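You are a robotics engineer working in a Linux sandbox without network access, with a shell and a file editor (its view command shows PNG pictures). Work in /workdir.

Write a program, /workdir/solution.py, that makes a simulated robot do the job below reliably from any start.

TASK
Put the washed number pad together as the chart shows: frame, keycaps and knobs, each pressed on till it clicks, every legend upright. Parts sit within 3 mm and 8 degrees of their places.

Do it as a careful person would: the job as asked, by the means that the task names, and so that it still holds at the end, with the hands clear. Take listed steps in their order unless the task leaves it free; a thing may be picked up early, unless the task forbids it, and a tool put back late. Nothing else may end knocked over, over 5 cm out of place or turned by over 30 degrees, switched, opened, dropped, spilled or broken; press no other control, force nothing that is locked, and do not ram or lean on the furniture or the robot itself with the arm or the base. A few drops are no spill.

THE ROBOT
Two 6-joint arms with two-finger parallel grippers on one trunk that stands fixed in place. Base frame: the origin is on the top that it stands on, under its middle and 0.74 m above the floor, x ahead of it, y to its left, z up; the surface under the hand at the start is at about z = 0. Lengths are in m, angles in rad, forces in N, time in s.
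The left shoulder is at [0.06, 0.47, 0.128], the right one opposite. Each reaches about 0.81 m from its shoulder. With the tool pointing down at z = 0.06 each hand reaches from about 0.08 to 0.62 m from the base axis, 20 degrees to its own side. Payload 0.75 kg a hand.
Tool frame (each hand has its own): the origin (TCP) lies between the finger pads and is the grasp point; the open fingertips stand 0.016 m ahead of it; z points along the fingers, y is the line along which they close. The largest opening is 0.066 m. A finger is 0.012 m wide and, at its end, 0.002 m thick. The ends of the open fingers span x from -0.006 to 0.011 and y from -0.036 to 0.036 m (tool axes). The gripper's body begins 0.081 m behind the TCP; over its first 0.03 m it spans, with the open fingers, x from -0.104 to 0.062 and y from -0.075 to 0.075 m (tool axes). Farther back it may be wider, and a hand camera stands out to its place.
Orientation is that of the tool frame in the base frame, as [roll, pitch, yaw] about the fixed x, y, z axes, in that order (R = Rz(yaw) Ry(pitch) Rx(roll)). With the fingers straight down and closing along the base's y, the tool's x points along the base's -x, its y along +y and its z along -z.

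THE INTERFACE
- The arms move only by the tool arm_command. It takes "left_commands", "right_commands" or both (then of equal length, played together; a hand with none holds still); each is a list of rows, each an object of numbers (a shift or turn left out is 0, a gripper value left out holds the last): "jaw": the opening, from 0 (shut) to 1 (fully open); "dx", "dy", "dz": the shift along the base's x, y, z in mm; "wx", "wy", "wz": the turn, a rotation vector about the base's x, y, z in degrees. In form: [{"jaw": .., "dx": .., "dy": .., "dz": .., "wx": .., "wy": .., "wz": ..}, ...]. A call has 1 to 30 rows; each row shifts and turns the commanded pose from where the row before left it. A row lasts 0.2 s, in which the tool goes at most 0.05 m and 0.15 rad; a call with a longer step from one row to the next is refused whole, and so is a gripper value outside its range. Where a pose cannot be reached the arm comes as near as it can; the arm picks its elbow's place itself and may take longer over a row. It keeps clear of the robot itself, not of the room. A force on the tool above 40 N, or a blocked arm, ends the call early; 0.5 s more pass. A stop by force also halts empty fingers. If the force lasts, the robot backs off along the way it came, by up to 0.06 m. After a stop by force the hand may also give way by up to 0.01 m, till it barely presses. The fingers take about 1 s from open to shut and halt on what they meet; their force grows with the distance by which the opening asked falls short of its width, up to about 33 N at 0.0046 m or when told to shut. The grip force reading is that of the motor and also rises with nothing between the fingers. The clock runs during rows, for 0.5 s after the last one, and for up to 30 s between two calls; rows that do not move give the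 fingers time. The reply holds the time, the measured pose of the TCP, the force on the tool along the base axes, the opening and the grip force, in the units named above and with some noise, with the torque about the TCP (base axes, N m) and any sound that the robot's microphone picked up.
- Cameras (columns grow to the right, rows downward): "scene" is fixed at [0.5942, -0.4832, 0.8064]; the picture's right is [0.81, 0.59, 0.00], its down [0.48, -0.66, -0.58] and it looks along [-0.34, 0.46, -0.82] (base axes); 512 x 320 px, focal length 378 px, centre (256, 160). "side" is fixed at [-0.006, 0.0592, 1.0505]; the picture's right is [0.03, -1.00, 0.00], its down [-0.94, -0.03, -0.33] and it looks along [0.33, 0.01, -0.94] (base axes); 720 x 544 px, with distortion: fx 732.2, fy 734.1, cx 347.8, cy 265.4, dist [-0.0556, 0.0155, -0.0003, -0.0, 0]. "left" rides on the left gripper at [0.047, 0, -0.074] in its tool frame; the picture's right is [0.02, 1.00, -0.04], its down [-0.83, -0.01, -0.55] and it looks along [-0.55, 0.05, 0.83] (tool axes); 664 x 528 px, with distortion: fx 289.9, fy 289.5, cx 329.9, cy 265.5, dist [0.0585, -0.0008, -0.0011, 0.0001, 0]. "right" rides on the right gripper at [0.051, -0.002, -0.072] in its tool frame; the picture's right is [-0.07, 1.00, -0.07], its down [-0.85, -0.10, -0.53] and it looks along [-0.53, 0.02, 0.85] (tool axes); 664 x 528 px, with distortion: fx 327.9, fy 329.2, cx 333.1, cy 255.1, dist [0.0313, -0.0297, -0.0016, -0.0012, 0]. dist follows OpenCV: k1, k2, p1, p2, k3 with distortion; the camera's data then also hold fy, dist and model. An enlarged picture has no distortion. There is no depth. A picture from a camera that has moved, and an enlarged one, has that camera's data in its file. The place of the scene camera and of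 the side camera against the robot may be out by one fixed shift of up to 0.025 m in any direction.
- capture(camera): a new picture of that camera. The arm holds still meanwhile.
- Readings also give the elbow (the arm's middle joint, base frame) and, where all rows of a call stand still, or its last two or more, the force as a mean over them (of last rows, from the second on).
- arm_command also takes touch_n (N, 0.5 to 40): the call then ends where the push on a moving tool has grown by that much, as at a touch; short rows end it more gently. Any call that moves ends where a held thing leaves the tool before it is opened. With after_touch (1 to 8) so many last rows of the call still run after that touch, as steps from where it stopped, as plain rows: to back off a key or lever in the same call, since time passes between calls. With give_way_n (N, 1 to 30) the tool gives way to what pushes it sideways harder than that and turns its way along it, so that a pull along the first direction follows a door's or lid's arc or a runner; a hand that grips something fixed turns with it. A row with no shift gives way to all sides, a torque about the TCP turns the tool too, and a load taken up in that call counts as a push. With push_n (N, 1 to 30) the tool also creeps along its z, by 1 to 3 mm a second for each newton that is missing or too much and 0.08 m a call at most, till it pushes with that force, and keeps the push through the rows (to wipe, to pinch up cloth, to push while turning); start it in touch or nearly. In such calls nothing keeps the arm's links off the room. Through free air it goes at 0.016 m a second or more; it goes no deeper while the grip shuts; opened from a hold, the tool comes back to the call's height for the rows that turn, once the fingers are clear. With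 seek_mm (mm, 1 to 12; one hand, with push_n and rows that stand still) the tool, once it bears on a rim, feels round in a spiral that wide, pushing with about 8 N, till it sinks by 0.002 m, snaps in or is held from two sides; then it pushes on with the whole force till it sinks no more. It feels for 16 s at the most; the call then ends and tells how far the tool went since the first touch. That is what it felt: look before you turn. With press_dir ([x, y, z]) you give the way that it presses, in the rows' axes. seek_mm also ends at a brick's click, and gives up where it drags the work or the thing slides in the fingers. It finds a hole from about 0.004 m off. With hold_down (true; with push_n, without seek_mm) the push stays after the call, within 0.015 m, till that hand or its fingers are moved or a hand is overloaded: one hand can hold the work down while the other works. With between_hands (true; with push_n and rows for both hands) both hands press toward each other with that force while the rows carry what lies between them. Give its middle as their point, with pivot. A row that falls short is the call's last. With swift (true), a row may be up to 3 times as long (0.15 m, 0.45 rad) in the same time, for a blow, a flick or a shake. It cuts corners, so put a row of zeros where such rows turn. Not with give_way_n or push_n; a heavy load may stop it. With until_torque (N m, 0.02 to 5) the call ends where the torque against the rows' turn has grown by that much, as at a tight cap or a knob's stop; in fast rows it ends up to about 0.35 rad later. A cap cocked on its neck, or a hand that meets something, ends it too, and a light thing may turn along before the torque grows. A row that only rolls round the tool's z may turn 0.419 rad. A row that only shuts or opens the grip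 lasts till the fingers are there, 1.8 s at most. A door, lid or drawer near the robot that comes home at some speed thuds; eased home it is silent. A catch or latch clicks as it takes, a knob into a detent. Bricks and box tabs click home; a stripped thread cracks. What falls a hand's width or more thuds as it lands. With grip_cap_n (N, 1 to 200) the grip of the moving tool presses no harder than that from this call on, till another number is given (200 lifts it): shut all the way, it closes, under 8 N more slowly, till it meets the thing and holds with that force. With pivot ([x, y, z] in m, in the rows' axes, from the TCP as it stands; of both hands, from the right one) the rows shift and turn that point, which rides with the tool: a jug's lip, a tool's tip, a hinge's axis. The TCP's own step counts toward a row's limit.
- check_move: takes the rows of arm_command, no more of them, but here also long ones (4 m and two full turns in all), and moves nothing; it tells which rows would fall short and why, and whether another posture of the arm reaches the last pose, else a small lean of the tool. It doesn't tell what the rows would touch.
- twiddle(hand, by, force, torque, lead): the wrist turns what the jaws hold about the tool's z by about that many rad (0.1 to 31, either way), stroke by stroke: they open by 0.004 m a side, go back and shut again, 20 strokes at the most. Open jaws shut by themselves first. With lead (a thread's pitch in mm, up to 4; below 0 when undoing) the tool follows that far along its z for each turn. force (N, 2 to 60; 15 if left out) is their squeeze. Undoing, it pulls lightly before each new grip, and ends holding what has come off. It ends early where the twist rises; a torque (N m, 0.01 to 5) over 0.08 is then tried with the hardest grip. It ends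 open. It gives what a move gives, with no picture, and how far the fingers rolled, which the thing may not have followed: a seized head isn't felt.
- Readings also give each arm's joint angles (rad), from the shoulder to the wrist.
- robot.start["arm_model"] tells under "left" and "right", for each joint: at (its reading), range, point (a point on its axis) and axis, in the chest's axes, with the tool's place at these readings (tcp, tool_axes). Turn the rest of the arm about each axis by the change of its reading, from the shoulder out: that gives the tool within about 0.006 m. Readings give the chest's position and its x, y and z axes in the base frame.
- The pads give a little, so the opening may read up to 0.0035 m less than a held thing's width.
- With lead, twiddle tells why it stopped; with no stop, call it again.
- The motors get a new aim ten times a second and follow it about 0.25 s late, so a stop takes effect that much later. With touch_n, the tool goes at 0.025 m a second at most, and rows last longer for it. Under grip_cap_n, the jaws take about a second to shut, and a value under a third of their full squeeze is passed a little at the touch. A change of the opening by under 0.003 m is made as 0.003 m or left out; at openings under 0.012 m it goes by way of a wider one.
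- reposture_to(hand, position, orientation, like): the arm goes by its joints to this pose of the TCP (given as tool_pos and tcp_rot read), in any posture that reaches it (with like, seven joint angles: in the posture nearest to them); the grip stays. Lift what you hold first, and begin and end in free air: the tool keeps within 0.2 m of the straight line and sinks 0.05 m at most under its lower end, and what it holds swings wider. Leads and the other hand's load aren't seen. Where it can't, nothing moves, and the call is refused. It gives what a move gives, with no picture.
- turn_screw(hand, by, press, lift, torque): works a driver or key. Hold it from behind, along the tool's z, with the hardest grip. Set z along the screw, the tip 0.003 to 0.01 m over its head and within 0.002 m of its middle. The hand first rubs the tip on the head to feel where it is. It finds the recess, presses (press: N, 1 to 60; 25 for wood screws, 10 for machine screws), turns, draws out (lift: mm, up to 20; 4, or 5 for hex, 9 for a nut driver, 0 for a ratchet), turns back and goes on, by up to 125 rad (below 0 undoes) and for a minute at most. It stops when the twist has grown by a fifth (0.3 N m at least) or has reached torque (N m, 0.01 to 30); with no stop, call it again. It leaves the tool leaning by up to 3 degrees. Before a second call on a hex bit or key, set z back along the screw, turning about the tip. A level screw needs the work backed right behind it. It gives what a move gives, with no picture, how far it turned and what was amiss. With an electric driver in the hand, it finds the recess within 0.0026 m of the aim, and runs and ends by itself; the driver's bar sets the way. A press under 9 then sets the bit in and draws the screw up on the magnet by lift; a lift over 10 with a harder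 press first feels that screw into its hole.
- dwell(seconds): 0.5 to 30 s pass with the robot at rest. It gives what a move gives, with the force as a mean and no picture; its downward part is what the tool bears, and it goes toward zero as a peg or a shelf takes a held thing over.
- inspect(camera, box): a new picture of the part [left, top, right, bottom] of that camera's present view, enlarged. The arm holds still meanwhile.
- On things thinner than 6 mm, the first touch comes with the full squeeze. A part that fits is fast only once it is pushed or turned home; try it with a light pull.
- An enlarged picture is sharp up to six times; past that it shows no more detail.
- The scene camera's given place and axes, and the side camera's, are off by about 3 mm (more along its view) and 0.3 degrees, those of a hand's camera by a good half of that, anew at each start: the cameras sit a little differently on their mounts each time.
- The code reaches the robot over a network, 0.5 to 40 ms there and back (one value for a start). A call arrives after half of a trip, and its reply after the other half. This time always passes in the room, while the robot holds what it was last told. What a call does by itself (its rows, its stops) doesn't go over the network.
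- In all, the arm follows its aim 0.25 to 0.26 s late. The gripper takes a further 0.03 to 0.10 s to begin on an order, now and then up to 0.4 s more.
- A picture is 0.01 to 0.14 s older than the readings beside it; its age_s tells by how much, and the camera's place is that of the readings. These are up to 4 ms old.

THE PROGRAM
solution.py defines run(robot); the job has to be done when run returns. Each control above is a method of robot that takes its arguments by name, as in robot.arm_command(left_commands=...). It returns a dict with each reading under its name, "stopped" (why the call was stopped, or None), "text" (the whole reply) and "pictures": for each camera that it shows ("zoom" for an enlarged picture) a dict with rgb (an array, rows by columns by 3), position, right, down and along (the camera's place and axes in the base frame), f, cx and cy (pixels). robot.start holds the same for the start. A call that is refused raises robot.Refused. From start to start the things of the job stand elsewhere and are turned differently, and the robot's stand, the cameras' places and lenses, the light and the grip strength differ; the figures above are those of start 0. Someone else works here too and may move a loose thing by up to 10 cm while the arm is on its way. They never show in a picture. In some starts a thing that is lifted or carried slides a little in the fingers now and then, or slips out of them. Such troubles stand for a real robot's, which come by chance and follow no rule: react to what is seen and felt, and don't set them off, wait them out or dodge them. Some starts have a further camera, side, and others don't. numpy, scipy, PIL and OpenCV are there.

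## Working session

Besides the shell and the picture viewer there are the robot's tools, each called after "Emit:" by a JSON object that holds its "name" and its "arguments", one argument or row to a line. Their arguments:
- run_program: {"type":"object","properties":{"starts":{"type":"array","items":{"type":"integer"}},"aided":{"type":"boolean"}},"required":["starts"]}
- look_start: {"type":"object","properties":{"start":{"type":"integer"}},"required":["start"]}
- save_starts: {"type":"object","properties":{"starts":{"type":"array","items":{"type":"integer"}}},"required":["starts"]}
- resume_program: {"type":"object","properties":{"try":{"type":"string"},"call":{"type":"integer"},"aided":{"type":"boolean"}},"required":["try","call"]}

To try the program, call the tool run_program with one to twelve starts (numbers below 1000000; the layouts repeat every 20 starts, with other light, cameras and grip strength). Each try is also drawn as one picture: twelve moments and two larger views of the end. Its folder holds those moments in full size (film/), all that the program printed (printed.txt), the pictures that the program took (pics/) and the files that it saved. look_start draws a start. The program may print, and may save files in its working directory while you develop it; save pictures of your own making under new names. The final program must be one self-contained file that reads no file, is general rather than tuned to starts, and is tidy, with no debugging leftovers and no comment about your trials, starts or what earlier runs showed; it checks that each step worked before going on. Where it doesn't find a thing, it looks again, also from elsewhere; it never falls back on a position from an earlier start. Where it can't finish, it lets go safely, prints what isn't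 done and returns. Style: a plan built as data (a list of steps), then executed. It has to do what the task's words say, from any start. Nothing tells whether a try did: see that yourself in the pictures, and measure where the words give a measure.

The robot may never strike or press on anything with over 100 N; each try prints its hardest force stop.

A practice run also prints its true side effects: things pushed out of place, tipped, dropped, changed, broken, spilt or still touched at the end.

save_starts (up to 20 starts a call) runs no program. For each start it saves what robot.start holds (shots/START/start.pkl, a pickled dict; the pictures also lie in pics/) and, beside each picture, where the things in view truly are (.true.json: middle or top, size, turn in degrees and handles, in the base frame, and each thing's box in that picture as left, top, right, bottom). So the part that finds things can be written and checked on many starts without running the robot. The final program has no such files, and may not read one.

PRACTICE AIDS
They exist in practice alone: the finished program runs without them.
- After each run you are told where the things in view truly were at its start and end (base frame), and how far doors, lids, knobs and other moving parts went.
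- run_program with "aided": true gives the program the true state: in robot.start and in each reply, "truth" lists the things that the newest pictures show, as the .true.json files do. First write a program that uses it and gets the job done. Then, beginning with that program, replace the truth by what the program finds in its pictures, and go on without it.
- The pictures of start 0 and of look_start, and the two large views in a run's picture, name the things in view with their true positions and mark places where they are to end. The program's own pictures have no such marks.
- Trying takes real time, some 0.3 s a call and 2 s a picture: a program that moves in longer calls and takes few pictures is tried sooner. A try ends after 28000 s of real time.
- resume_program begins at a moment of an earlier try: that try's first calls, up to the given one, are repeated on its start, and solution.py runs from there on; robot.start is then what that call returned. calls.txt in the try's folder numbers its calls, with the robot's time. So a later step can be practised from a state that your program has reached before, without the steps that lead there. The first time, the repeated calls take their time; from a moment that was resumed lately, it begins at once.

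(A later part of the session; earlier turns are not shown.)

```bash
cd /workdir && cat src/a_geom.py src/b_hand.py src/c_view.py
```

```text
import base64
import itertools
from functools import cached_property

import cv2
import numpy as np
from scipy.optimize import least_squares
from scipy.spatial.transform import Rotation

MM = 0.001
DEG = np.pi / 180
UP = np.array([0.0, 0.0, 1.0])


# ---------------------------------------------------------------- poses

def rot(vector):
    return cv2.Rodrigues(np.asarray(vector, float))[0]


def rotvec(R):
    return Rotation.from_matrix(R).as_rotvec()


def rz(angle):
    return rot([0, 0, angle])


def pose(R=np.eye(3), p=(0, 0, 0)):
    T = np.eye(4)
    T[:3, :3], T[:3, 3] = R, p
    return T


def shift(x=0.0, y=0.0, z=0.0):
    return pose(p=(x, y, z))


def inv(T):
    return pose(T[:3, :3].T, -T[:3, :3].T @ T[:3, 3])


def act(T, points):
    return np.asarray(points, float) @ T[:3, :3].T + T[:3, 3]


def norm(v):
    return np.linalg.norm(v, axis=-1)


def unit(v):
    return v / np.maximum(norm(v), 1e-12)[..., None]


def wrap(angle, period=2 * np.pi):
    return (angle + period / 2) % period - period / 2


def yaw_of(T):
    return np.arctan2(T[1, 0] - T[0, 1], T[0, 0] + T[1, 1])


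def tilt_of(T):
    return np.arccos(np.clip(abs(T[2, 2]), 0, 1))


def turned(T, angle):
    return pose(rz(angle) @ T[:3, :3], T[:3, 3])


def level(T):
    return pose(rz(yaw_of(T)), T[:3, 3])


def ring(radius, z=0.0, centre=(0, 0), n=16):
    a = np.arange(n) * 2 * np.pi / n
    return np.c_[centre[0] + radius * np.cos(a), centre[1] + radius * np.sin(a), np.full(n, z)]


def oblong(x0, x1, y0, y1, z):
    return np.array([[x0, y0, z], [x1, y0, z], [x1, y1, z], [x0, y1, z]], float)


def from_box(points, corners):
    """How far points lie outside the box round these corners, seen from above; below zero inside it."""
    return np.maximum(corners.min(0) - points, points - corners.max(0))[..., :2].max(-1)


# ---------------------------------------------------------------- the hand

WIDE = 66 * MM
TIP = np.array([2.5, 0, 16]) * MM
SQUEEZE = 2.3 * MM
HAND = np.vstack([np.linspace(a, b, 4) * [1, side, 1] * MM for side in (1, -1) for a, b in (
    ((-6, 18, 16), (-25, 60, -66)), ((11, 18, 16), (28, 60, -66)), ((-28, 77, -69), (30, 77, -69)),
    ((-28, 77, -81), (-104, 32, -81)), ((30, 77, -69), (66, 22, -62)), ((-104, 0, -81), (-104, 32, -125)),
    ((-28, 77, -110), (-45, 45, -200)), ((62, 45, -110), (45, 45, -200)))])
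BODY = HAND[HAND[:, 2] < -30 * MM]


def fingertips(gap):
    """The edges of the fingertips that the hand's camera sees against the room, in the tool frame."""
    near, far, outer = np.array([[9.3, -0.15, 16], [-1.1, -0.15, 16], [9.3, 1.45, 16]]) * MM + [0, gap / 2, 0]
    back = np.array([[-2.7, 0.85, -12], [2.7, 4.5, -12]]) * MM
    shape = Shape()
    for side in ([1, 1, 1], [1, -1, 1]):
        shape.add(np.array([near, far, near, outer]) * side,
                  np.array([far, far + back[0], outer, outer + back[1]]) * side, -UP, -UP)
    return shape


def finger_hulls(gap):
    points = np.array([[10, -0.7, 16], [-1.8, -0.7, 16], [10, 2, 16], [22, 21, -34], [27, 60, -45],
                       [-23, 3, -69], [0, 60, -69]]) * MM + [0, gap / 2, 0]
    return points, points * [1, -1, 1]


def hold(point, yaw, lean=0.0, roll=0.0):
    """The tool pose with the fingertips at a point, pointing down, leaning about the line along which they close."""
    return pose(rz(yaw) @ rot([roll, 0, 0]) @ rot([0, np.pi + lean, 0]), point) @ shift(*-TIP)


def above(T):
    return shift(z=14 * MM) @ T


def hover(T):
    return shift(z=18 * MM) @ T @ shift(z=-12 * MM)


# ---------------------------------------------------------------- fitting edge models to pictures

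class Shape:
    """Edges, each with the normals of the two faces that meet in it, and blocks that may hide them."""

    def __init__(self):
        self.ends, self.faces, self.smooth = np.zeros((0, 2, 3)), np.zeros((0, 2, 3)), np.zeros(0, bool)
        self.blocks = np.zeros((0, 2, 4, 3))

    def add(self, a, b, face=UP, other=UP, smooth=False):
        a, b, face, other = np.broadcast_arrays(a, b, face, other)
        self.ends = np.r_[self.ends, np.stack([a, b], 1)]
        self.faces = np.r_[self.faces, np.stack([face, other], 1)]
        self.smooth = np.r_[self.smooth, np.full(len(a), smooth)]
        return self

    def loop(self, points):
        return self.add(points, np.roll(points, -1, 0))

    def wall(self, low, high, smooth=False):
        """The wall between two loops: anticlockwise round a solid, clockwise round a hole."""
        out = unit(np.cross(np.roll(low, -1, 0) - low, high - low))
        self.add(high, np.roll(high, -1, 0), out, UP).add(low, np.roll(low, -1, 0), out, -UP)
        return self.add(low, high, out, np.roll(out, 1, 0), smooth)

    def block(self, low, high):
        self.blocks = np.r_[self.blocks, [[low, high]]]
        return self

    def join(self, other, offset):
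        self.blocks = np.r_[self.blocks, other.blocks + offset]
        return self.add(*np.swapaxes(other.ends + offset, 0, 1), *np.swapaxes(other.faces, 0, 1), other.smooth)

    def hides(self, points, eye):
        low, high = self.blocks[:, 0], self.blocks[:, 1]
        sides = unit(np.cross(np.roll(low, -1, 1) - low, high - low))
        normals = np.concatenate([sides, np.broadcast_to([-UP, UP], (len(low), 2, 3))], 1)
        levels = (normals * np.concatenate([low, low[:, :1], high[:, :1]], 1)).sum(2) - 0.15 * MM
        rates = normals @ (eye - points).T + 1e-12
        crossings = (levels[..., None] - normals @ points.T) / rates
        return (np.where(rates < 0, crossings, 0).max(1, initial=0) < np.where(rates > 0, crossings, 1).min(1)).any(0)

    def seen_from(self, eye):
        front = (self.faces * unit(eye - self.ends.mean(1))[:, None]).sum(2) > 0
        return self.ends[np.where(self.smooth, front[:, 0] != front[:, 1], front.any(1))]


class View:
    """An undistorted picture. `pose` is its camera's; `clear` marks the pixels that the hand doesn't hide."""

    def __init__(self, picture, camera):
        self.raw, self.pose = np.asarray(picture["rgb"]), camera
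        self.f, self.c = picture["f"], np.array([picture["cx"], picture["cy"]])
        self.clear = np.ones(self.raw.shape[:2], np.uint8)

    @property
    def rgb(self):
        return cv2.GaussianBlur(self.raw.astype(np.float32), (0, 0), 0.7)

    @cached_property
    def tone(self):
        return np.sqrt(self.rgb + 4)

    def project(self, points):
        X = act(inv(self.pose), points)
        return X[..., :2] / np.maximum(X[..., 2:], 1e-3) * self.f + self.c

    def rays(self, pixels):
        xy = (np.asarray(pixels, float) - self.c) / self.f
        return np.concatenate([xy, np.ones_like(xy[..., :1])], -1) @ self.pose[:3, :3].T

    def on_plane(self, pixels, z):
        rays = self.rays(pixels)
        return self.pose[:3, 3] + rays * (z - self.pose[2, 3]) / np.minimum(rays[..., 2:], -1e-3)

    def hide(self, points):
        hull = cv2.convexHull(np.clip(self.project(points), -2e4, 2e4).astype(np.int32))
        cv2.fillConvexPoly(self.clear, hull, 0)

    def shows(self, points):
        return sample(self.clear, self.project(points).reshape(1, -1, 2), cv2.BORDER_CONSTANT)[0] > 0

    def flat(self, T, half, size):
        """The square of that half width in the xy plane of T, as seen from straight above."""
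        u = ((np.arange(size) + 0.5) / size * 2 - 1) * half
        x, y = np.meshgrid(u, -u)
        return sample(self.tone, self.project(act(T, np.dstack([x, y, 0 * x])))) ** 2 - 4

    def pieces(self, shape, T, length):
        """The edges of a shape that show here, cut into pieces about that many pixels long."""
        eye = act(inv(T), self.pose[:3, 3])
        ends = shape.seen_from(eye)
        px = self.project(act(T, ends))
        count = np.clip(np.round(norm(px[:, 1] - px[:, 0]) / length), 1, 80).astype(int)
        edge = np.repeat(np.arange(len(ends)), count)
        index = np.concatenate([np.arange(n) for n in count])
        u = (index[:, None] + [0.1, 0.9]) / count[edge, None]
        cut = ends[edge, :1] + u[..., None] * (ends[edge, 1:] - ends[edge, :1])
        return cut[self.shows(act(T, cut)).reshape(-1, 2).all(1) & ~shape.hides(cut.mean(1), eye)]

    def edges_near(self, px, reach):
        """Looks across each piece for an edge: its place, its normal and its strength."""
        along = px[:, 1] - px[:, 0]
        normal = unit(along)[:, ::-1] * [1, -1]
        steps = np.arange(-reach - 2, reach + 3)
        across = steps[None, :, None] * normal[:, None]
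        profile = np.mean([sample(self.tone, (px[:, 0] + u * along)[:, None] + across)
                           for u in np.linspace(0, 1, 9)], 0)
        slope = norm(profile[:, 2:] - profile[:, :-2])
        left, mid, right = slope[:, :-2], slope[:, 1:-1], slope[:, 2:]
        merit = np.sqrt(mid) * (mid >= left) * (mid >= right) / (1 + (steps[2:-2] / reach) ** 2)
        best = np.arange(len(px)), merit.argmax(1)
        bend = np.minimum(left[best] - 2 * mid[best] + right[best], -1e-6)
        offset = best[1] - reach + np.clip(0.5 * (left[best] - right[best]) / bend, -1, 1)
        return px.mean(1) + offset[:, None] * normal, normal, mid[best] * (merit[best] > 0)

    def agreement(self, shape, T):
        """How closely and plainly the shape's edges show, from 0 to 1."""
        px = self.project(act(T, self.pieces(shape, T, 18)))
        if not len(px):
            return 0.0
        at, _, strength = self.edges_near(px, 3)
        return np.average(np.exp(-norm(px.mean(1) - at) ** 2 / 2) * strength ** 2 / (strength ** 2 + 0.1),
                          weights=norm(px[:, 1] - px[:, 0]))


def sample(image, pixels, border=cv2.BORDER_REPLICATE):
    pixels = np.clip(pixels, -3e4, 3e4).astype(np.float32)
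    return cv2.remap(image, pixels[..., 0], pixels[..., 1], cv2.INTER_LINEAR, borderMode=border)


def nudged(T, x):
    return T @ pose(rot(x[3:]), x[:3])


def doubts(tilt):
    return np.array([0.005, 0.005, 0.005, tilt, tilt, 0.1])


def fit(views, shape, T, spread, reaches=(8, 4, 2, 2), prior=None):
    """Moves a shape onto the edges in the views.

    `spread` says how far the pose may be off `prior` (x, y, z and three turns, in its own axes).
    Returns the pose and the share of the shape's edges that was found.
    """
    prior = T if prior is None else prior
    share = 0.0
    for reach in reaches:
        marks = []
        for view in views:
            cut = view.pieces(shape, T, 18)
            if len(cut):
                edges = view.edges_near(view.project(act(T, cut)), reach)
                marks.append((view, cut.mean(1), *edges, norm(cut[:, 1] - cut[:, 0])))
        if not marks:
            return T, 0.0
        strength, length = (np.concatenate([mark[k] for mark in marks]) for k in (4, 5))
        pixel = norm(T[:3, 3] - views[0].pose[:3, 3]) / views[0].f
        trust = np.minimum(strength / 0.4, 1) ** 2 * np.minimum(length / (10 * pixel), 1)

        def misses(T):
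            off = inv(prior) @ T
            edges = [((view.project(act(T, P)) - at) * normal).sum(1) for view, P, at, normal, *_ in marks]
            return np.concatenate(edges + [np.r_[off[:3, 3], rotvec(off[:3, :3])] / spread])

        for scale in (0.6, 0.35, 0.25, 0.25):
            miss = misses(T)
            J = np.array([misses(nudged(T, d)) - miss for d in np.eye(6) * 1e-6]).T / 1e-6
            weight = np.r_[trust / (1 + (miss[:-6] / (scale * reach)) ** 2), np.ones(6)]
            T = nudged(T, -np.linalg.solve(J.T * weight @ J, J.T * weight @ miss))
        found = (abs(misses(T)[:-6]) < 0.6 * reach) & (strength > 0.12)
        share = length[found].sum() / max(length.sum(), 1.2 * norm(np.ptp(shape.ends, axis=(0, 1))) / 2)
    return T, share


def hunt(view, shape, poses, radius, grain=0.45 * MM):
    """Slides the outline of each pose over the picture. Returns (score, shift in pixels, pose), best first."""
    depth = act(inv(view.pose), act(poses[0], shape.ends.mean((0, 1))))[2]
    k = min(1.0, depth / view.f / grain)
    small = cv2.GaussianBlur(cv2.resize(view.tone, None, fx=k, fy=k, interpolation=cv2.INTER_AREA), (0, 0), 0.8)
    r = int(radius * view.f * k / depth) + 1
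    gx, gy = (np.pad(cv2.Sobel(small, -1, *d, ksize=1), ((r + 2,) * 2, (r + 2,) * 2, (0, 0))) for d in ((1, 0), (0, 1)))
    found = []
    for T in poses:
        px = (view.project(act(T, view.pieces(shape, T, 22 / k))) + 0.5) * k - 0.5
        score, total = np.zeros((2 * r + 1, 2 * r + 1), np.float32), 1e-6
        for a, b in px:
            length = float(norm(b - a))
            spots = np.round(np.linspace(a, b, int(length / 4) + 2)).astype(int) + 2
            sx, sy = (sum(g[y:y + 2 * r + 1, x:x + 2 * r + 1] for x, y in spots) for g in (gx, gy))
            tx, ty = (float(t) / len(spots) for t in unit(b - a))
            power = cv2.transform((sx * ty - sy * tx) ** 2, np.ones((1, 3))) ** 0.5
            score += length * power / (power + 0.35)
            total += length
        _, best, _, at = cv2.minMaxLoc(score)
        found.append((best / total, (np.array(at) - r) / k, T))
    return sorted(found, key=lambda item: -item[0])


def slid(view, T, pixels, height=0.0):
    """The pose moved level so that its point at that height shifts by so many pixels."""
    point = act(T, [0, 0, height])
    return shift(*(view.on_plane(view.project(point) + pixels, point[2]) - point)) @ T


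def farther(view, T, factor, height):
    return shift(*(factor - 1) * (act(T, height * UP) - view.pose[:3, 3])) @ T


def at_height(view, T, z, height):
    """The pose moved to that z along the line of sight to its point at that height."""
    top = act(T, height * UP)
    return shift(*(view.on_plane(view.project(top), top[2] + z - T[2, 3]) - top)) @ T


def locate(view, shape, T, yaws, radius, depth_doubt=0.0, tilt_doubt=0.01):
    """Finds a shape within `radius` of T, turned by one of `yaws`. Returns its pose and the share of edges found."""
    middle, size = shape.ends.mean((0, 1))[2], norm(shape.ends).max()
    depths = 1 + 0.04 * np.arange(-round(depth_doubt / 0.04), round(depth_doubt / 0.04) + 1)
    grain = np.clip(radius / 30, 0.45 * MM, max(size / 70, 0.6 * MM))
    rough = hunt(view, shape, [farther(view, turned(T, a), d, middle) for a in yaws for d in depths], radius, grain)
    results = []
    for _, pixels, T in rough[:3]:
        T = slid(view, T, pixels, middle)
        near = [farther(view, turned(T, a * DEG), d, middle) for a in (-2, 0, 2) for d in (0.96, 0.98, 1, 1.02, 1.04)]
        _, pixels, T = hunt(view, shape, near, 3 * grain, 0.6 * grain)[0]
        reach = int(np.clip((0.4 * MM + size / 80) * view.f / norm(T[:3, 3] - view.pose[:3, 3]), 2, 9))
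        reaches = [max(2, reach // n) for n in (1, 2, 3)]
        results.append(fit([view], shape, slid(view, T, pixels, middle), doubts(tilt_doubt), reaches))
        if results[-1][1] > 0.8:
            break
    return max(results, key=lambda result: result[1])
```

```bash
cd /workdir && cat src/d_aparts.py src/d_arm.py
```

```text
# ---------------------------------------------------------------- the parts

# The parts' measures are those of a pad with this key pitch; `unit` is what one of them is in metres.
PITCH = 19.05
# Column and row of each key, in an order in which no cap has to go between two others.
KEYS = {"Num": (0, 0), "/": (1, 0), "x": (2, 0),
        "7": (0, 1), "8": (1, 1), "9": (2, 1),
        "4": (0, 2), "5": (1, 2), "6": (2, 2),
        "1": (0, 3), "2": (1, 3), "3": (2, 3),
        "0": (0.5, 4), "Del": (2, 4),
        "-": (3, 0), "+": (3, 1.5), "Enter": (3, 3.5)}
LIGHT_INK = ("Num", "/", "x", "-", "+", "Enter")
SHAFTS = {"left knob": (-21.8, 65.6), "right knob": (21.8, 65.6)}
PINS = [(x, y) for x in (-43.85, 43.85) for y in (-52.55, 75.5)]
PLATE_HEIGHT = 21.3

# The outlines of the upright legends: loops of x, y bytes, 19.8 to the unit, in base 85.
LEGENDS = {
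    "Num": ";T_-h<Lv6^^X38W1?Law4;%s;0r~y%_3-fX?fUH- 9~~d)E9oo=E)X*mI1@b!J?Kj4Obb*MSrS|fUFl!vYUpYYWE)l<N)<#LJsvb2Efy#"
           "p mo1eYmgu18qUod;!06EE&@IO<#45x6rz`",
    "/": "9AyS&0%GB|<Fop*{<a=q",
    "x": "A3YpA03qQ$)HBsB@DkJW-sa=x{sJB5Deo%u4-hIYDlz",
    "-": "!#2Yp#vV2vI3YMTHaN#P",
    "7": "I$_0N#Yo3S8%6#X?e^i(;Isj>1k(=m8xcE2",
    "8": "^aKk85dawX7~B=q3(fM)>(b`h<n8A8?Ee ^h^j$6GIj_6)OxM0UY%m>L}?y>_z {bSx;)K|(%$34m?)EeUu(+SD`!|}u8#njTm=ePm27Pu|"
         "LIn_JuGXg0K8xSfQG$=PaGE6I09$o",
    "9": "%AL%NH;y)+%%1 `AG{!6FnF#7atQA3=RMa_6zP1=osWA=soa7 0%GZ3)m6wv!!O7V(*ND~>+}2b4EY!X8UYpJ5ZDLN|IYBx<lo5J%*@!n;<"
         ")p)4z?x5Gut`*IV3MfB~%+*",
    "+": "`9SwQ_8-+9)C|`N^a%F^_vQ!V3+M|54hSp>E*L5u3?B+U",
    "4": "3_lI>3-H_U+Vu 2x7kSz1hIm3fB$P4z((@Ew(MxFxNxaMC?NFFYqk$EMW",
    "5": "&SJ*}<plN)2M!em8}Sy~3DEM;=-A=o!{Nf+$I;cm=C}a09lJ5gJKa6`I1DKt87BZK=^*Jv?Mg99GfXmICu0",
    "6": "%bv}RH;y=+HlWR* `wImN4+j_j8uc3G7TFHb1kL%+@zm$&>i_Tt {$t}>(@MuD#sA9Q*2w9(2DKcyEyXz4JMuULGY%>kA0H7S0V47p=M&`>"
         "=rQg-_C)|m3`ZI{GCVauE>I*|5@7",
    "1": "6=L>b%tg&E@I&=O_R;dq%+1Qm%d|YSKej&18_gHb",
    "2": "+gr;^#XZF{<1y(z@I?ek5<nF$3mfA0%G|=s!nQcJIMD0T^4}c;F&Z{4Ha#&+B3ln(^<w",
    "3": "_+#Z?)mF(y#W><K?L_xT2}ck?6*Lnj2_5bk?E>%s1^*HH8SNO|5Yzn6>($}s#O1=^$j;cl?6wBA8n`FEF~>O5JLop~Dg_k|B^56oH7YhZGf"
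         "5{`5n%",
    "Enter": "E)OshHx)Y(Jqj)f Z5(GDVHjK+QyNt5U+-WHV-jr? GaV@zA`>6~C+|7yL-0rUK>0NDF8D0}NC8R)Ll^ @*CzH-51y!&l%C}+wR;8;}"
             "hr;?F{Yj@a_5T`40 3nvC0{~G@l1P})B3+xr^8u1bO5fB&?8W<5B5G4 l_{0(#O=lM!}q24q57c&qz1nR!3n<*q!6JMq8+6l!5_pT!z"
             "c",
    "0": "{7MH%5J43)7#tY<6W|Qf0?+i&>)GV{<Q?cY@J0 `C{K&&q~E8#Q(|O*2U<!0JIvrEY3FUI2bcKCsGq%",
    "Del": "5Dym_BN{6eE(t6K5(W 7$pcF{}cQL{_q3k4BZ;pDcLsQJ?k*-C*>RD66_HAKKwomHybY^CM5 t}Mwa(k0m%+W*z`%j>`Btm>;O nmd@=#"
           "M;u`-Q(!*?gQ=?<|^7W%sB Q$SHYQQTnKW87msU_b",
}


class Part:
    """A part to be pressed on. Its origin is in its underside; `pose` is where it was last seen.

    Heights over the pad's plate: it rests loosely at `rests` and is fast at `home`; `approach` lists pairs of heights,
    at which it is looked at and lined up on its way down. In the fingers it takes a force of `push`.
    `measure` gives its pose in a view, within a distance and so many degrees of a guess, or None.
    """

    turns, lean_rise, clicks_in_hand = [0.0], 4 * MM, False

    def __init__(self, name, unit, centre, height, rests, home, approach, push, travel=0.0, leeway=1.5):
        self.name, self.unit, self.push = name, unit, push
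        self.pose, self.seated, self.fast, self.failures, self.lost_at = None, False, False, 0, np.array([0.25, 0, 0])
        self.centre, self.approach = np.array(centre) * unit, np.array(approach) * unit
        self.height, self.rests, self.home, self.travel, self.leeway = np.array([height, rests, home, travel, leeway]) * unit

    def place(self):
        """Its origin on the pad, once it is seated."""
        return np.r_[self.centre, self.home if self.fast else self.rests]

    def seat(self, pad, z):
        return pad @ shift(*self.centre, z)

    def corners(self):
        return np.vstack(self.solids)

    def radius(self):
        return norm(self.corners()[:, :2]).max()

    def distance(self, T, points):
        """How far these points are from its footprint at T."""
        return from_box(act(inv(T), points), self.corners())

    def presses(self):
        """Yields where the fingertips can press on it, the tool's yaw, its opening, and a cost."""
        for yaw in np.arange(0, 360, 30) * DEG:
            yield self.height * UP, yaw, 0.0, 0.0

    def other_faces(self):
        """The ways it may lie after a fall."""
        return []

    def likeliest(self, view, poses, T, known):
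        """Which of these poses fits a view best, without straying far from T. T is good along the `known` axes."""
        return max(poses, key=lambda P: view.agreement(self.shape, P) - norm((P - T)[:3, 3] * known) / 0.03
                   - 1.5 * tilt_of(inv(T) @ P))


class Cap(Part):
    clicks_in_hand = True

    def __init__(self, key, unit):
        column, row = KEYS[key]
        super().__init__(key, unit, ((column - 1.5) * PITCH, (2 - row) * PITCH), 12, 7.7, 6.7, [(15.5, 9)], 29, 4)
        x, y = self.stretch = [PITCH * (place % 1) for place in KEYS[key]]
        low, top = (oblong(-a - x, a + x, -a - y, a + y, z) * unit for a, z in ((9.04, 0), (7.08, 12)))
        self.solids = [np.vstack([low, top])]
        self.hollows = [oblong(-a, a, -b, b, 0) * unit for a, b in ((8.05 + x, 8.05 + y), (2.1, 2.1))]
        self.outline, self.legend = Shape().wall(low, top).block(low, top), Shape()
        loops = [np.frombuffer(base64.b85decode(text), np.int8).reshape(-1, 2) for text in LEGENDS[key].split()]
        for loop in loops:
            self.legend.loop(np.c_[loop / 19.8, np.full(len(loop), 12.45)] * unit)
        self.shape = Shape().wall(low, top).join(self.legend, 0)
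        ink = cv2.fillPoly(np.zeros((264, 264), np.float32), [loop * [1, -1] + 132 for loop in loops], 1)
        ink = cv2.GaussianBlur(cv2.resize(ink, (44, 44), interpolation=cv2.INTER_AREA), (0, 0), 0.9)
        self.ink = self.pattern(ink) * (1 if key in LIGHT_INK else -1)

    @staticmethod
    def pattern(image):
        image = image - cv2.GaussianBlur(image, (0, 0), 8)
        return (image - image.mean()) / (image.std() + 1e-6)

    def likeness(self, view, T):
        """How well the top of a cap at T shows this legend, from -1 to 1."""
        face = view.flat(T @ shift(z=12.45 * self.unit), 132 / 19.8 * self.unit, 44)[..., 1]
        return np.mean(self.pattern(face) * self.ink)

    def read(self, view, T):
        """The likeness and the pose of the best way round for this legend."""
        quarters = (0, 2) if any(self.stretch) else (0, 1, 2, 3)
        poses = [T @ pose(rz(k * np.pi / 2)) for k in quarters]
        return max(((self.likeness(view, P), P) for P in poses), key=lambda item: item[0])

    def measure(self, view, T, radius, turn, known):
        """The legend tells the line of sight; the edges then tell how far along it the cap is."""
        yaws, poses = np.linspace(-turn, turn, 1 + 2 * int(turn / 5)) * DEG, []
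        for tilt_doubt, enough in ((0.003, 0.6), (0.05, 0.3)):
            for shape in (self.outline, self.shape, self.legend):
                _, rough = self.read(view, locate(view, shape, T, yaws, radius, 0.04, tilt_doubt)[0])
                rough = at_height(view, fit([view], self.legend, rough, doubts(0.001), (6, 3))[0], T[2, 3], self.height)
                poses += [fit([view], self.shape, farther(view, rough, factor, self.height), doubts(tilt_doubt), (4, 3))[0]
                          for factor in np.linspace(0.94, 1.06, 7)]
            seen = self.likeliest(view, poses, T, known)
            if view.agreement(self.shape, seen) > enough and self.likeness(view, seen) > 0.7:
                return seen
        return None

    def other_faces(self):
        sides = [Toppled(self, yaw, 99.3, 180) for yaw in (0, 90)[:1 + any(self.stretch)]]
        return sides + [Toppled(self, 90 * bool(self.stretch[0]), 180, 90)]

    def grips(self):
        """Yields the fingertips' place, the tool's yaw, the width there, and a cost."""
        for k in range(4):
            yield 4.4 * self.unit * UP, k * np.pi / 2, (16.7 + 2 * self.stretch[1 - k % 2]) * self.unit, 0.0


class Knob(Part):
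    turns = np.arange(0, 360, 30) * DEG

    def __init__(self, name, unit):
        super().__init__(name, unit, SHAFTS[name], 15, 10.9, 8.2, [(21, 18.5)], 4, leeway=3)
        low, top = ring(8.9, 0, n=32) * unit, ring(8.9, 14.1, n=32) * unit
        self.solids, self.hollows = [np.vstack([low, top])], [ring(3.2) * unit]
        self.outline = self.shape = Shape().wall(low, top, True).block(low[::8], top[::8]).block(low[4::8], top[4::8])
        self.rim = Shape().loop(top)

    def likeness(self, view, T):
        """How well a light disc without a hole shows at T, from -1 to 1."""
        face = np.log(view.flat(T @ shift(z=14.1 * self.unit), 12 * self.unit, 48)[..., 0] + 6)
        radii = norm(np.dstack(np.indices(face.shape)) - 23.5) / 2
        if np.median(face[radii < 2.5]) < np.percentile(face[abs(radii - 6) < 1.5], 20) - 0.5:
            return -1.0
        return np.corrcoef(face.ravel(), radii.ravel() < 8.9)[0, 1]

    def measure(self, view, T, radius, turn, known):
        """Its wall mirrors the room; where that doesn't show, it is found by its top and taken to be as high as T."""
        seen, share = locate(view, self.shape, T, [0], radius, 0.04, 0.001)
        if share < 0.62:
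            seen = at_height(view, locate(view, self.rim, T, [0], radius, 0, 0.001)[0], T[2, 3], self.height)
            if share + 2 * self.likeness(view, seen) < 1.45:
                return None
        return pose(T[:3, :3], seen[:3, 3])

    def other_faces(self):
        return [Toppled(self, 0, 90, 90), Toppled(self, 0, 180, 0)]

    def grips(self):
        for yaw in self.turns:
            yield 5 * self.unit * UP, yaw, 17.8 * self.unit, 0.0


class Frame(Part):
    lean_rise = 7 * MM

    def __init__(self, unit):
        super().__init__("frame", unit, (0, 0), 7.6, 2.1, 0.45, [(21, 19), (8.5, 5.5)], 2, leeway=3.5)
        outer = [oblong(-48.55, 48.55, -57.4, 81.4, z) * unit for z in (0, 7.6)]
        window = [oblong(-39.6, 39.6, -49.05, 49.05, z) * unit for z in (0, 7.6)]
        self.outer, self.window = outer[1], window[1]
        self.outline = self.shape = Shape().wall(*outer).wall(*(loop[::-1] for loop in window))
        for k in range(4):
            self.shape.block(*(np.array([a[k - 1], a[k], b[k], b[k - 1]]) for a, b in zip(outer, window)))
        self.solids = self.shape.blocks.reshape(4, 8, 3)
        for centre in SHAFTS.values():
            self.shape.loop(ring(4.12, 7.6, centre) * unit)
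        for centre in PINS:
            self.shape.loop(ring(2.02, 7.6, centre, 8) * unit)

    def corners(self):
        return np.vstack([np.linspace(self.outer[k - 1], self.outer[k], 6) for k in range(4)]) - self.height * UP

    def distance(self, T, points):
        return np.maximum(super().distance(T, points), -from_box(act(inv(T), points), self.window))

    def measure(self, view, T, radius, turn, known):
        """Where it doesn't show plainly at the slant of T, it may have sagged in the fingers."""
        seen, share = locate(view, self.shape, T, np.linspace(-turn, turn, 1 + 2 * int(turn / 4)) * DEG, radius, 0.04, 0.003)
        if share > 0.75 and abs(seen[2, 3] - T[2, 3]) < 2 * MM:
            return seen
        sagged = [nudged(T, np.r_[0, 0, -drop * MM, np.array(slant) * DEG])
                  for drop in (0, 3, 6) for slant in itertools.product((-3, 0, 3), repeat=3)]
        poses = [fit([view], self.shape, slid(view, P, pixels, self.height), doubts(0.05), (12, 8, 5, 3, 2))[0]
                 for _, pixels, P in hunt(view, self.shape, sagged, 6 * MM)[:12]]
        seen = self.likeliest(view, [seen, fit([view], self.shape, seen, doubts(0.05))[0], *poses], T, known)
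        return seen if max(share, view.agreement(self.shape, seen)) > 0.55 else None

    def presses(self):
        """Pressed at one side it only tips, so the open fingers bridge a corner of its window."""
        for side in (-1, 1):
            for angle in np.array([30, 45, 60]) * DEG:
                x, y = np.array([42.5, 52.5]) * self.unit - (WIDE / 2 + MM) * np.array([np.sin(angle), np.cos(angle)])
                for flip in (0, np.pi):
                    yield np.array([side * x, y, self.height]), side * angle + flip, WIDE, abs(angle - 45 * DEG)

    def grips(self):
        for side in (-1, 1):
            for facing in (-1, 1):
                for y in (-28, -3, 25):
                    yield (np.array([side * 44.08, y, 1]) * self.unit, -facing * np.pi / 2, 8.95 * self.unit,
                           abs(y - 11 - 14 * facing) / 40)
            yield np.array([0, -53.2, 1]) * self.unit, (1 + side) * np.pi / 2, 8.35 * self.unit, 1.5
            yield np.array([0, 65.2, 1]) * self.unit, (1 + side) * np.pi / 2, 32.35 * self.unit, 1.5


class Toppled(Part):
    """A cap or knob that lies on another face, with its top tipped toward x. Its origin is under its middle.

    Turned by more than `span` degrees either way, it looks the same again.
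    """

    turns = ()

    def __init__(self, part, yaw, angle, span):
        R = rot([0, angle * DEG, 0]) @ rz(yaw * DEG)
        corners = part.corners() @ R.T
        super().__init__(part.name, part.unit, (0, 0), np.ptp(corners[:, 2]) / part.unit, 0, 0, [], 0)
        lying, edges = pose(R, -np.r_[corners.mean(0)[:2], corners[:, 2].min()]), Shape().join(part.outline, 0)
        for loop in part.hollows:
            edges.add(loop, np.roll(loop, -1, 0), -UP, -UP)
        self.solids, self.failures, self.span = [act(lying, part.corners())], part.failures, span
        self.shape = Shape().add(*np.swapaxes(act(lying, edges.ends), 0, 1), *np.swapaxes(edges.faces @ R.T, 0, 1), edges.smooth)

    def find(self, view, T, radius, turn):
        """How surely it lies near T and as high as T, and its pose."""
        turn = min(turn, self.span)
        seen, _ = locate(view, self.shape, T, np.linspace(-turn, turn, 1 + 2 * int(turn / 5)) * DEG, radius, 0, 0.003)
        sureness = view.agreement(self.shape, seen) - abs(seen[2, 3] - T[2, 3]) / 0.04
        return sureness, pose((seen if turn else T)[:3, :3], at_height(view, seen, T[2, 3], self.height / 2)[:3, 3])

    def measure(self, view, T, radius, turn, known):
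        sureness, seen = self.find(view, T, radius, turn)
        return seen if sureness > 0.1 else None

    def grips(self):
        for yaw in (0, np.pi):
            yield np.array([-2, 0, 3.5]) * self.unit, yaw, np.ptp(self.corners()[:, 1]), 0.0

    def tipped_back(self, angle):
        """Its pose over its origin, once it is turned that far toward upright."""
        R = rot([0, -angle, 0])
        return pose(R, -np.r_[(self.corners() @ R.T).mean(0)[:2], (self.corners() @ R.T)[:, 2].min()])


def pad_shape(unit, seated=()):
    """The pad's edges with these parts on it. Its origin is the middle of the keys, on the plate."""
< truncated lines 283-300 >
...s it should."""


class Arm:
    """An arm with its gripper and camera. Its poses are true ones: `offsets` corrects the joints' readings.

    Friction and weight let each joint trail its aim, the more the farther the arm reaches; the aims make up for that.
    """

    SAG = np.array([[0, 0.28, -0.42, 0, -0.2, 0], [0, -3.46, 0, 0, 0.4, 0]]) * DEG
    SLACK = np.array([[0.3, 0.7, 1.2, 0.3, 0.6, 0.35], [0, 3.1, -0.75, 0, -0.3, 0]]) * DEG
    MOST_DRIFT = np.array([0.35, 0.6, 0.9, 1, 0.8, 0.8]) * DEG
    STIFFNESS = 260.0

    def __init__(self, robot, name):
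        self.robot, self.name, self.reading = robot, name, robot.start
        model, joints = robot.start["arm_model"][name], [0, 1, 3, 4, 5, 6]
        shoulder, elbow, wrist = np.array(model["point"])[[1, 3, 5]]
        self.shoulder = shoulder + robot.start["chest position"]
        self.links = norm(np.diff([shoulder, elbow, wrist, model["tcp"]], axis=0))
        bend = np.arccos(unit(elbow - shoulder)[2]) - model["at"][1]
        self.limits = np.array(model["range"])[joints] + np.array([[0, bend, -bend, 0, 0, 0]]).T
        self.optics = robot.start["pictures"][name]
        axes = Rotation.from_matrix(np.transpose([self.optics[axis] for axis in ("right", "down", "along")]))
        self.lens = inv(self.read_pose()) @ pose(axes.as_matrix(), self.optics["position"])
        self.offsets, self.table_tint = np.zeros(6), np.zeros(2)
        self.aim, self.pinned, self.drift = self.read_pose(), False, np.zeros(6)
        self.snaps, self.pops, self.way_back, self.other = 0, [], [], None

    def ask(self, control, **arguments):
        """Calls the robot. Counts the snaps of parts that go home, and notes where one pops off."""
        try:
            reply = getattr(self.robot, control)(**arguments)
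        except self.robot.Refused as refusal:
            raise Trouble(f"{control} was refused: {refusal}") from refusal
        heard = " ".join(line for line in reply["text"].split("\n") if "heard" in line)
        self.snaps += "snap" in heard or "click" in heard
        self.pops += [act(self.tool(), TIP)] * heard.count("pop")
        return reply

    def pin_aim(self):
        """Makes the robot's own aim equal to ours, at the start and after a stop: rows only tell it differences."""
        self.reading = self.ask(
            "reposture_to", hand=self.name, position=self.aim[:3, 3].tolist(), like=self.read("joint angles").tolist(),
            orientation=Rotation.from_matrix(self.aim[:3, :3]).as_euler("xyz").tolist())
        self.pinned, self.drift = True, np.zeros(6)

    def read(self, what):
        return np.array(self.reading[f"{self.name}_{what}"])

    def read_pose(self):
        return pose(Rotation.from_euler("xyz", self.read("tcp_rot")).as_matrix(), self.read("tool_pos"))

    def joints(self):
        return self.ik(self.read_pose()) + self.offsets

    def tool(self):
        return self.fk(self.joints())

    def gap(self):
        return float(self.read("finger_gap"))

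    def elbow_and_wrist(self, q):
        pitches = np.array([q[1], q[1] + q[2]])
        links = np.c_[np.sin(pitches), [0, 0], np.cos(pitches)] * self.links[:2, None]
        return self.shoulder + np.cumsum(links, 0) @ rz(q[0]).T

    def fk(self, q):
        R = rz(q[0]) @ rot([0, q[1] + q[2], 0]) @ rz(q[3]) @ rot([0, q[4], 0]) @ rz(q[5])
        return pose(R, self.elbow_and_wrist(q)[1] + self.links[2] * R[:, 2])

    def ik(self, T):
        upper, fore, hand = self.links
        wrist = T[:3, 3] - hand * T[:3, 2] - self.shoulder
        heading = np.arctan2(wrist[1], wrist[0])
        elbow = np.arccos(np.clip((wrist @ wrist - upper ** 2 - fore ** 2) / (2 * upper * fore), -1, 1))
        lift = np.arctan2(norm(wrist[:2]), wrist[2]) - np.arctan2(fore * np.sin(elbow), upper + fore * np.cos(elbow))
        M = (rz(heading) @ rot([0, lift + elbow, 0])).T @ T[:3, :3]
        return np.array([heading, lift, elbow, np.arctan2(M[1, 2], M[0, 2]), np.arccos(np.clip(M[2, 2], -1, 1)),
                         np.arctan2(M[2, 1], -M[2, 0])])

    def reaches(self, q, reserve=1.0):
        inside = np.all(q > self.limits[:, 0] + 0.15 * reserve) and np.all(q < self.limits[:, 1] - 0.15 * reserve)
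        return inside and q[2] > 0.36 * reserve and q[4] > 0.3 * reserve

    def rows(self, aims, split=True):
        """The rows that lead through these aims, and the aim that they end at."""
        rows, at = [], self.aim
        for aim in aims:
            step = np.r_[(aim - at)[:3, 3] / MM, rotvec(aim[:3, :3] @ at[:3, :3].T) / DEG]
            count = split * int(max(norm(step[:3]) / 48, norm(step[3:]) / 8.4)) + 1
            step = np.round(step / count, 1)
            rows += [dict(zip(("dx", "dy", "dz", "wx", "wy", "wz"), step.tolist())) for _ in range(count)]
            at = pose(rot(step[3:] * DEG * count) @ at[:3, :3], at[:3, 3] + step[:3] * MM * count)
        return rows, at

    def accepts(self, aims):
        """Asks the robot whether it can go through these aims."""
        picks = np.unique(np.round(np.linspace(0, len(aims) - 1, 28)).astype(int))
        rows, _ = self.rows([aims[i] for i in picks], split=False)
        return "short" not in self.ask("check_move", **{self.name + "_commands": rows})["text"]

    def from_body(self, *poses):
        """The shortest level way from the arm's base or the robot's middle to one of these poses."""
        return min(((T[:3, 3] - axis) * (1 - UP) for T in poses for axis in (self.shoulder, 0)), key=norm)

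    def kept_clear(self, aims):
        """Near the robot's body, shifts the aims outward till the robot accepts them."""
        way = self.from_body(aims[0], aims[-1])
        for step in np.arange(0, 13, 3) * MM if norm(way) < 0.19 else ():
            moved = [shift(*unit(way) * step) @ aim for aim in aims]
            if self.accepts(moved):
                return moved
        return aims

    def send(self, aims, gap=None):
        rows, aim = self.rows(self.kept_clear(aims))
        if gap is not None:
            rows[0]["jaw"] = float(np.clip(gap / WIDE, 0, 1))
        for first in range(0, len(rows), 30):
            self.reading = self.ask("arm_command", **{self.name + "_commands": rows[first:first + 30]})
            if self.reading["stopped"] or "out of reach" in self.reading["text"]:
                for arm in (self, self.other):
                    arm.reading = self.reading
                    arm.aim, arm.pinned = arm.read_pose(), False
                raise Trouble(f"the {self.name} arm stopped: {self.reading['stopped'] or 'out of reach'}")
        self.aim = aim

    def lag(self):
        return self.ik(self.aim) + self.offsets - self.joints()

    def slack(self, q):
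        """The least and the most by which each joint trails its aim at rest."""
        reach = np.array([1, norm((self.elbow_and_wrist(q)[1] - self.shoulder)[:2])])
        return reach @ self.SAG + self.drift + np.outer([-0.5, 0.5], reach @ self.SLACK)

    def drive(self, aims, gap=None):
        """Sends aims through free air, and learns from the joints that moved where their slack ends."""
        before, last = self.joints(), [self.ik(aim) for aim in [self.aim] + aims][-5:]
        self.send(aims, gap)
        moved, lag, (low, high) = self.joints() - before, self.lag(), self.slack(self.joints())
        rose = np.where(len(aims) > 4, 2 * lag > low + high, moved > 0)
        sure = (abs(moved) > 0.08 * DEG) & ((last[-1] > last[0]) == rose)
        self.drift += lag - np.where(sure, np.where(rose, high, low), np.clip(lag, low, high))
        self.drift = np.clip(self.drift, -self.MOST_DRIFT, self.MOST_DRIFT)

    def aims_for(self, path):
        """The aims that lead through these joint angles, first taking up the slack of each joint that has to move."""
        at, lead, aims = self.joints(), self.lag(), []
        for q in path:
            moves, (low, high) = abs(q - at) > 0.05 * DEG, self.slack(q)
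            lead = np.where(moves, np.where(q > at, high, low), np.clip(lead, low, high))
            aims += [] if aims else [at + lead]
            at = np.where(moves, q, at)
            aims.append(at + lead)
        return [self.fk(q - self.offsets) for q in aims]

    def follow(self, path, gap=None):
        self.drive(self.aims_for(path), gap)

    def travel(self, path, gap=None):
        self.way_back = []
        way_back = [*path[::-1], self.joints()]
        self.follow(path, gap)
        self.way_back = way_back

    def straight(self, T):
        start = self.tool()
        way, turn = (T - start)[:3, 3], rotvec(T[:3, :3] @ start[:3, :3].T)
        count = int(max(norm(way) / (12 * MM), norm(turn) / (5 * DEG))) + 3
        shares = np.sin(np.arange(1, count + 1) / count * np.pi / 2)
        return [self.ik(pose(rot(turn * u) @ start[:3, :3], start[:3, 3] + way * u)) for u in shares]

    def line(self, T, gap=None):
        self.follow(self.straight(T), gap)

    def withdraw(self, T, gap=None):
        """Goes from T straight up and then back into free air."""
        self.line(above(T))
        self.line(hover(T), gap)
        if not self.pinned:
            self.line(shift(z=0.02) @ hover(T))
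            self.pin_aim()

    def jacobian(self, q, point):
        return np.array([act(self.fk(q + d), point) - act(self.fk(q), point) for d in np.eye(6) * 1e-5]).T / 1e-5

    def nudge(self, way, point=TIP, height_weight=0.3):
        """Shifts a point of the tool by a few millimetres. It doesn't turn the aim, as small turns come out roughly."""
        q, lag = self.joints(), self.lag()
        axes, (low, high) = rz(q[0]), self.slack(q)
        per_metre = np.array([self.ik(shift(*axis * 1e-4) @ self.aim) - self.ik(self.aim) for axis in axes.T]) / 1e-4
        J = self.jacobian(q, point)
        grid = np.stack(np.meshgrid(*[np.linspace(-1, 1, n) for n in (33, 21, 33)]), -1).reshape(-1, 3)
        best = np.linalg.lstsq(per_metre.T[:3], ((low + high) / 2 - lag)[:3], rcond=None)[0] + way @ axes
        for span in ([8, 6, 20], [1, 0.6, 2]):
            steps = best + grid * span * MM
            lags, cost = lag + steps @ per_metre, 1e-4 * norm(steps) ** 2
            for doubt in np.outer([-0.04, 0.04], high - low):
                moves = lags - np.clip(lags, low - doubt, high + doubt)
                cost += norm((moves @ J.T - way) * [1, 1, height_weight]) ** 2
            best = steps[cost.argmin()]
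        self.drive([shift(*axes @ best * u) @ self.aim for u in (0.5, 0.8, 0.95, 1)])

    def miss(self, T, point=TIP):
        """The way from where that point of the tool is to where it would be at T."""
        return act(T, point) - act(self.tool(), point)

    def settle(self, T, sideways=0.5 * MM, height=1 * MM, point=TIP, tries=8):
        for _ in range(tries):
            way = self.miss(T, point)
            if norm(way[:2]) < sideways and abs(way[2]) < height:
                return
            self.nudge(way, point, sideways / height)
            sideways, height = sideways * 1.1, height * 1.1
        self.pinned &= np.all(abs(self.drift) < self.MOST_DRIFT)

    def bear(self, T, force):
        """Pushes straight down with that force, at T or lower."""
        q, start = self.ik(shift(z=min(0, -self.miss(T)[2])) @ T), self.ik(self.aim)
        sinks = np.clip((self.ik(shift(z=-MM) @ self.fk(q)) - q) / (0.02 * DEG), -1, 1)
        low, high = self.slack(q)
        goal = q - self.offsets + low + (high - low) * (1 + sinks) / 2 - self.jacobian(q, TIP)[2] * force / self.STIFFNESS
        self.send([self.fk(start + (goal - start) * u) for u in (0.35, 0.7, 1, 1)])

    def press(self, T, most, leeway=np.inf):
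        """Goes down to T and pushes ever harder, up to that force or till something snaps; then eases off.

        It gives up where a fair push leaves it more than `leeway` over T. Returns the lowest height that it got to.
        """
        snaps, lowest = self.snaps, self.tool()[2, 3]
        try:
            self.send(self.aims_for(self.straight(T)))
            for force in np.arange(most % 5, most + 1, 5):
                if self.snaps > snaps or (force > 12 and self.miss(T)[2] < -leeway):
                    break
                self.bear(T, force)
                lowest = self.tool()[2, 3]
            q = self.joints()
            self.send([self.fk(q - self.offsets + self.slack(q).mean(0))])
        except Trouble:
            pass
        return min(lowest, self.tool()[2, 3])

    def open_to(self, gap):
        self.send([self.aim] * 3, gap)

    def picture(self, corner, share, gap):
        """An enlarged part of the camera's view, given in shares of the whole, with fingers at that gap masked."""
        size = np.array(self.optics["rgb"].shape[1::-1])
        box = [int(v) for v in (*(size * corner), *(size * np.add(corner, share)))]
        view = View(self.ask("inspect", camera=self.name, box=box)["pictures"]["zoom"], self.tool() @ self.lens)
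        view.arm, view.joints = self, self.joints() - self.offsets
        for hull in () if gap is None else finger_hulls(gap):
            view.hide(act(self.tool(), hull))
        return view

    def look(self, points, squeeze=0.0):
        """A picture enlarged round these points. `squeeze` is how far the pads give; None leaves the fingers in."""
        size = np.array(self.optics["rgb"].shape[1::-1])
        X = act(inv(self.tool() @ self.lens), points)
        px = X[:, :2] / np.maximum(X[:, 2:], 0.01) * self.optics["f"] + [self.optics["cx"], self.optics["cy"]]
        px = np.clip(px / size, 0, [1, 0.6])
        share = np.clip(np.ptp(px, axis=0).max(), 1 / 6, 1)
        corner = np.clip((px.max(0) + px.min(0) - share) / 2, 0, 1 - share)
        return self.picture(corner, share, None if squeeze is None else self.gap() + squeeze)

    def look_round(self):
        """Three pictures side by side, of all that shows in front of the fingers."""
        return [self.picture((left, 0), 0.37, self.gap()) for left in (0, 0.315, 0.63)]

    def find_fingertips(self):
        """Corrects the camera's place on the hand by where it sees the open fingertips."""
        tool, shape = self.tool(), fingertips(self.gap())
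        tips = [act(tool, [4 * MM, side * self.gap() / 2, 16 * MM]) for side in (-1, 1)]
        views = [self.look([tip + 4 * MM * UP], None) for tip in tips]
        rays = [unit(view.rays(view.project(tip) + hunt(view, shape, [tool], 5 * MM, 0.15 * MM)[0][1]))
                for view, tip in zip(views, tips)]
        across = [np.eye(3) - np.outer(ray, ray) for ray in rays]
        way = np.linalg.solve(sum(across), sum(A @ (views[0].pose[:3, 3] - tip) for A, tip in zip(across, tips)))
        seen, share = fit(views, shape, shift(*way) @ tool, np.array([0.01] * 3 + [0.002] * 3), (10, 5, 3, 2))
        way = act(inv(tool) @ seen, TIP) - TIP
        if share < 0.5 or norm(way) > 10 * MM:
            return False
        self.lens = shift(*-way) @ self.lens
        return True
```

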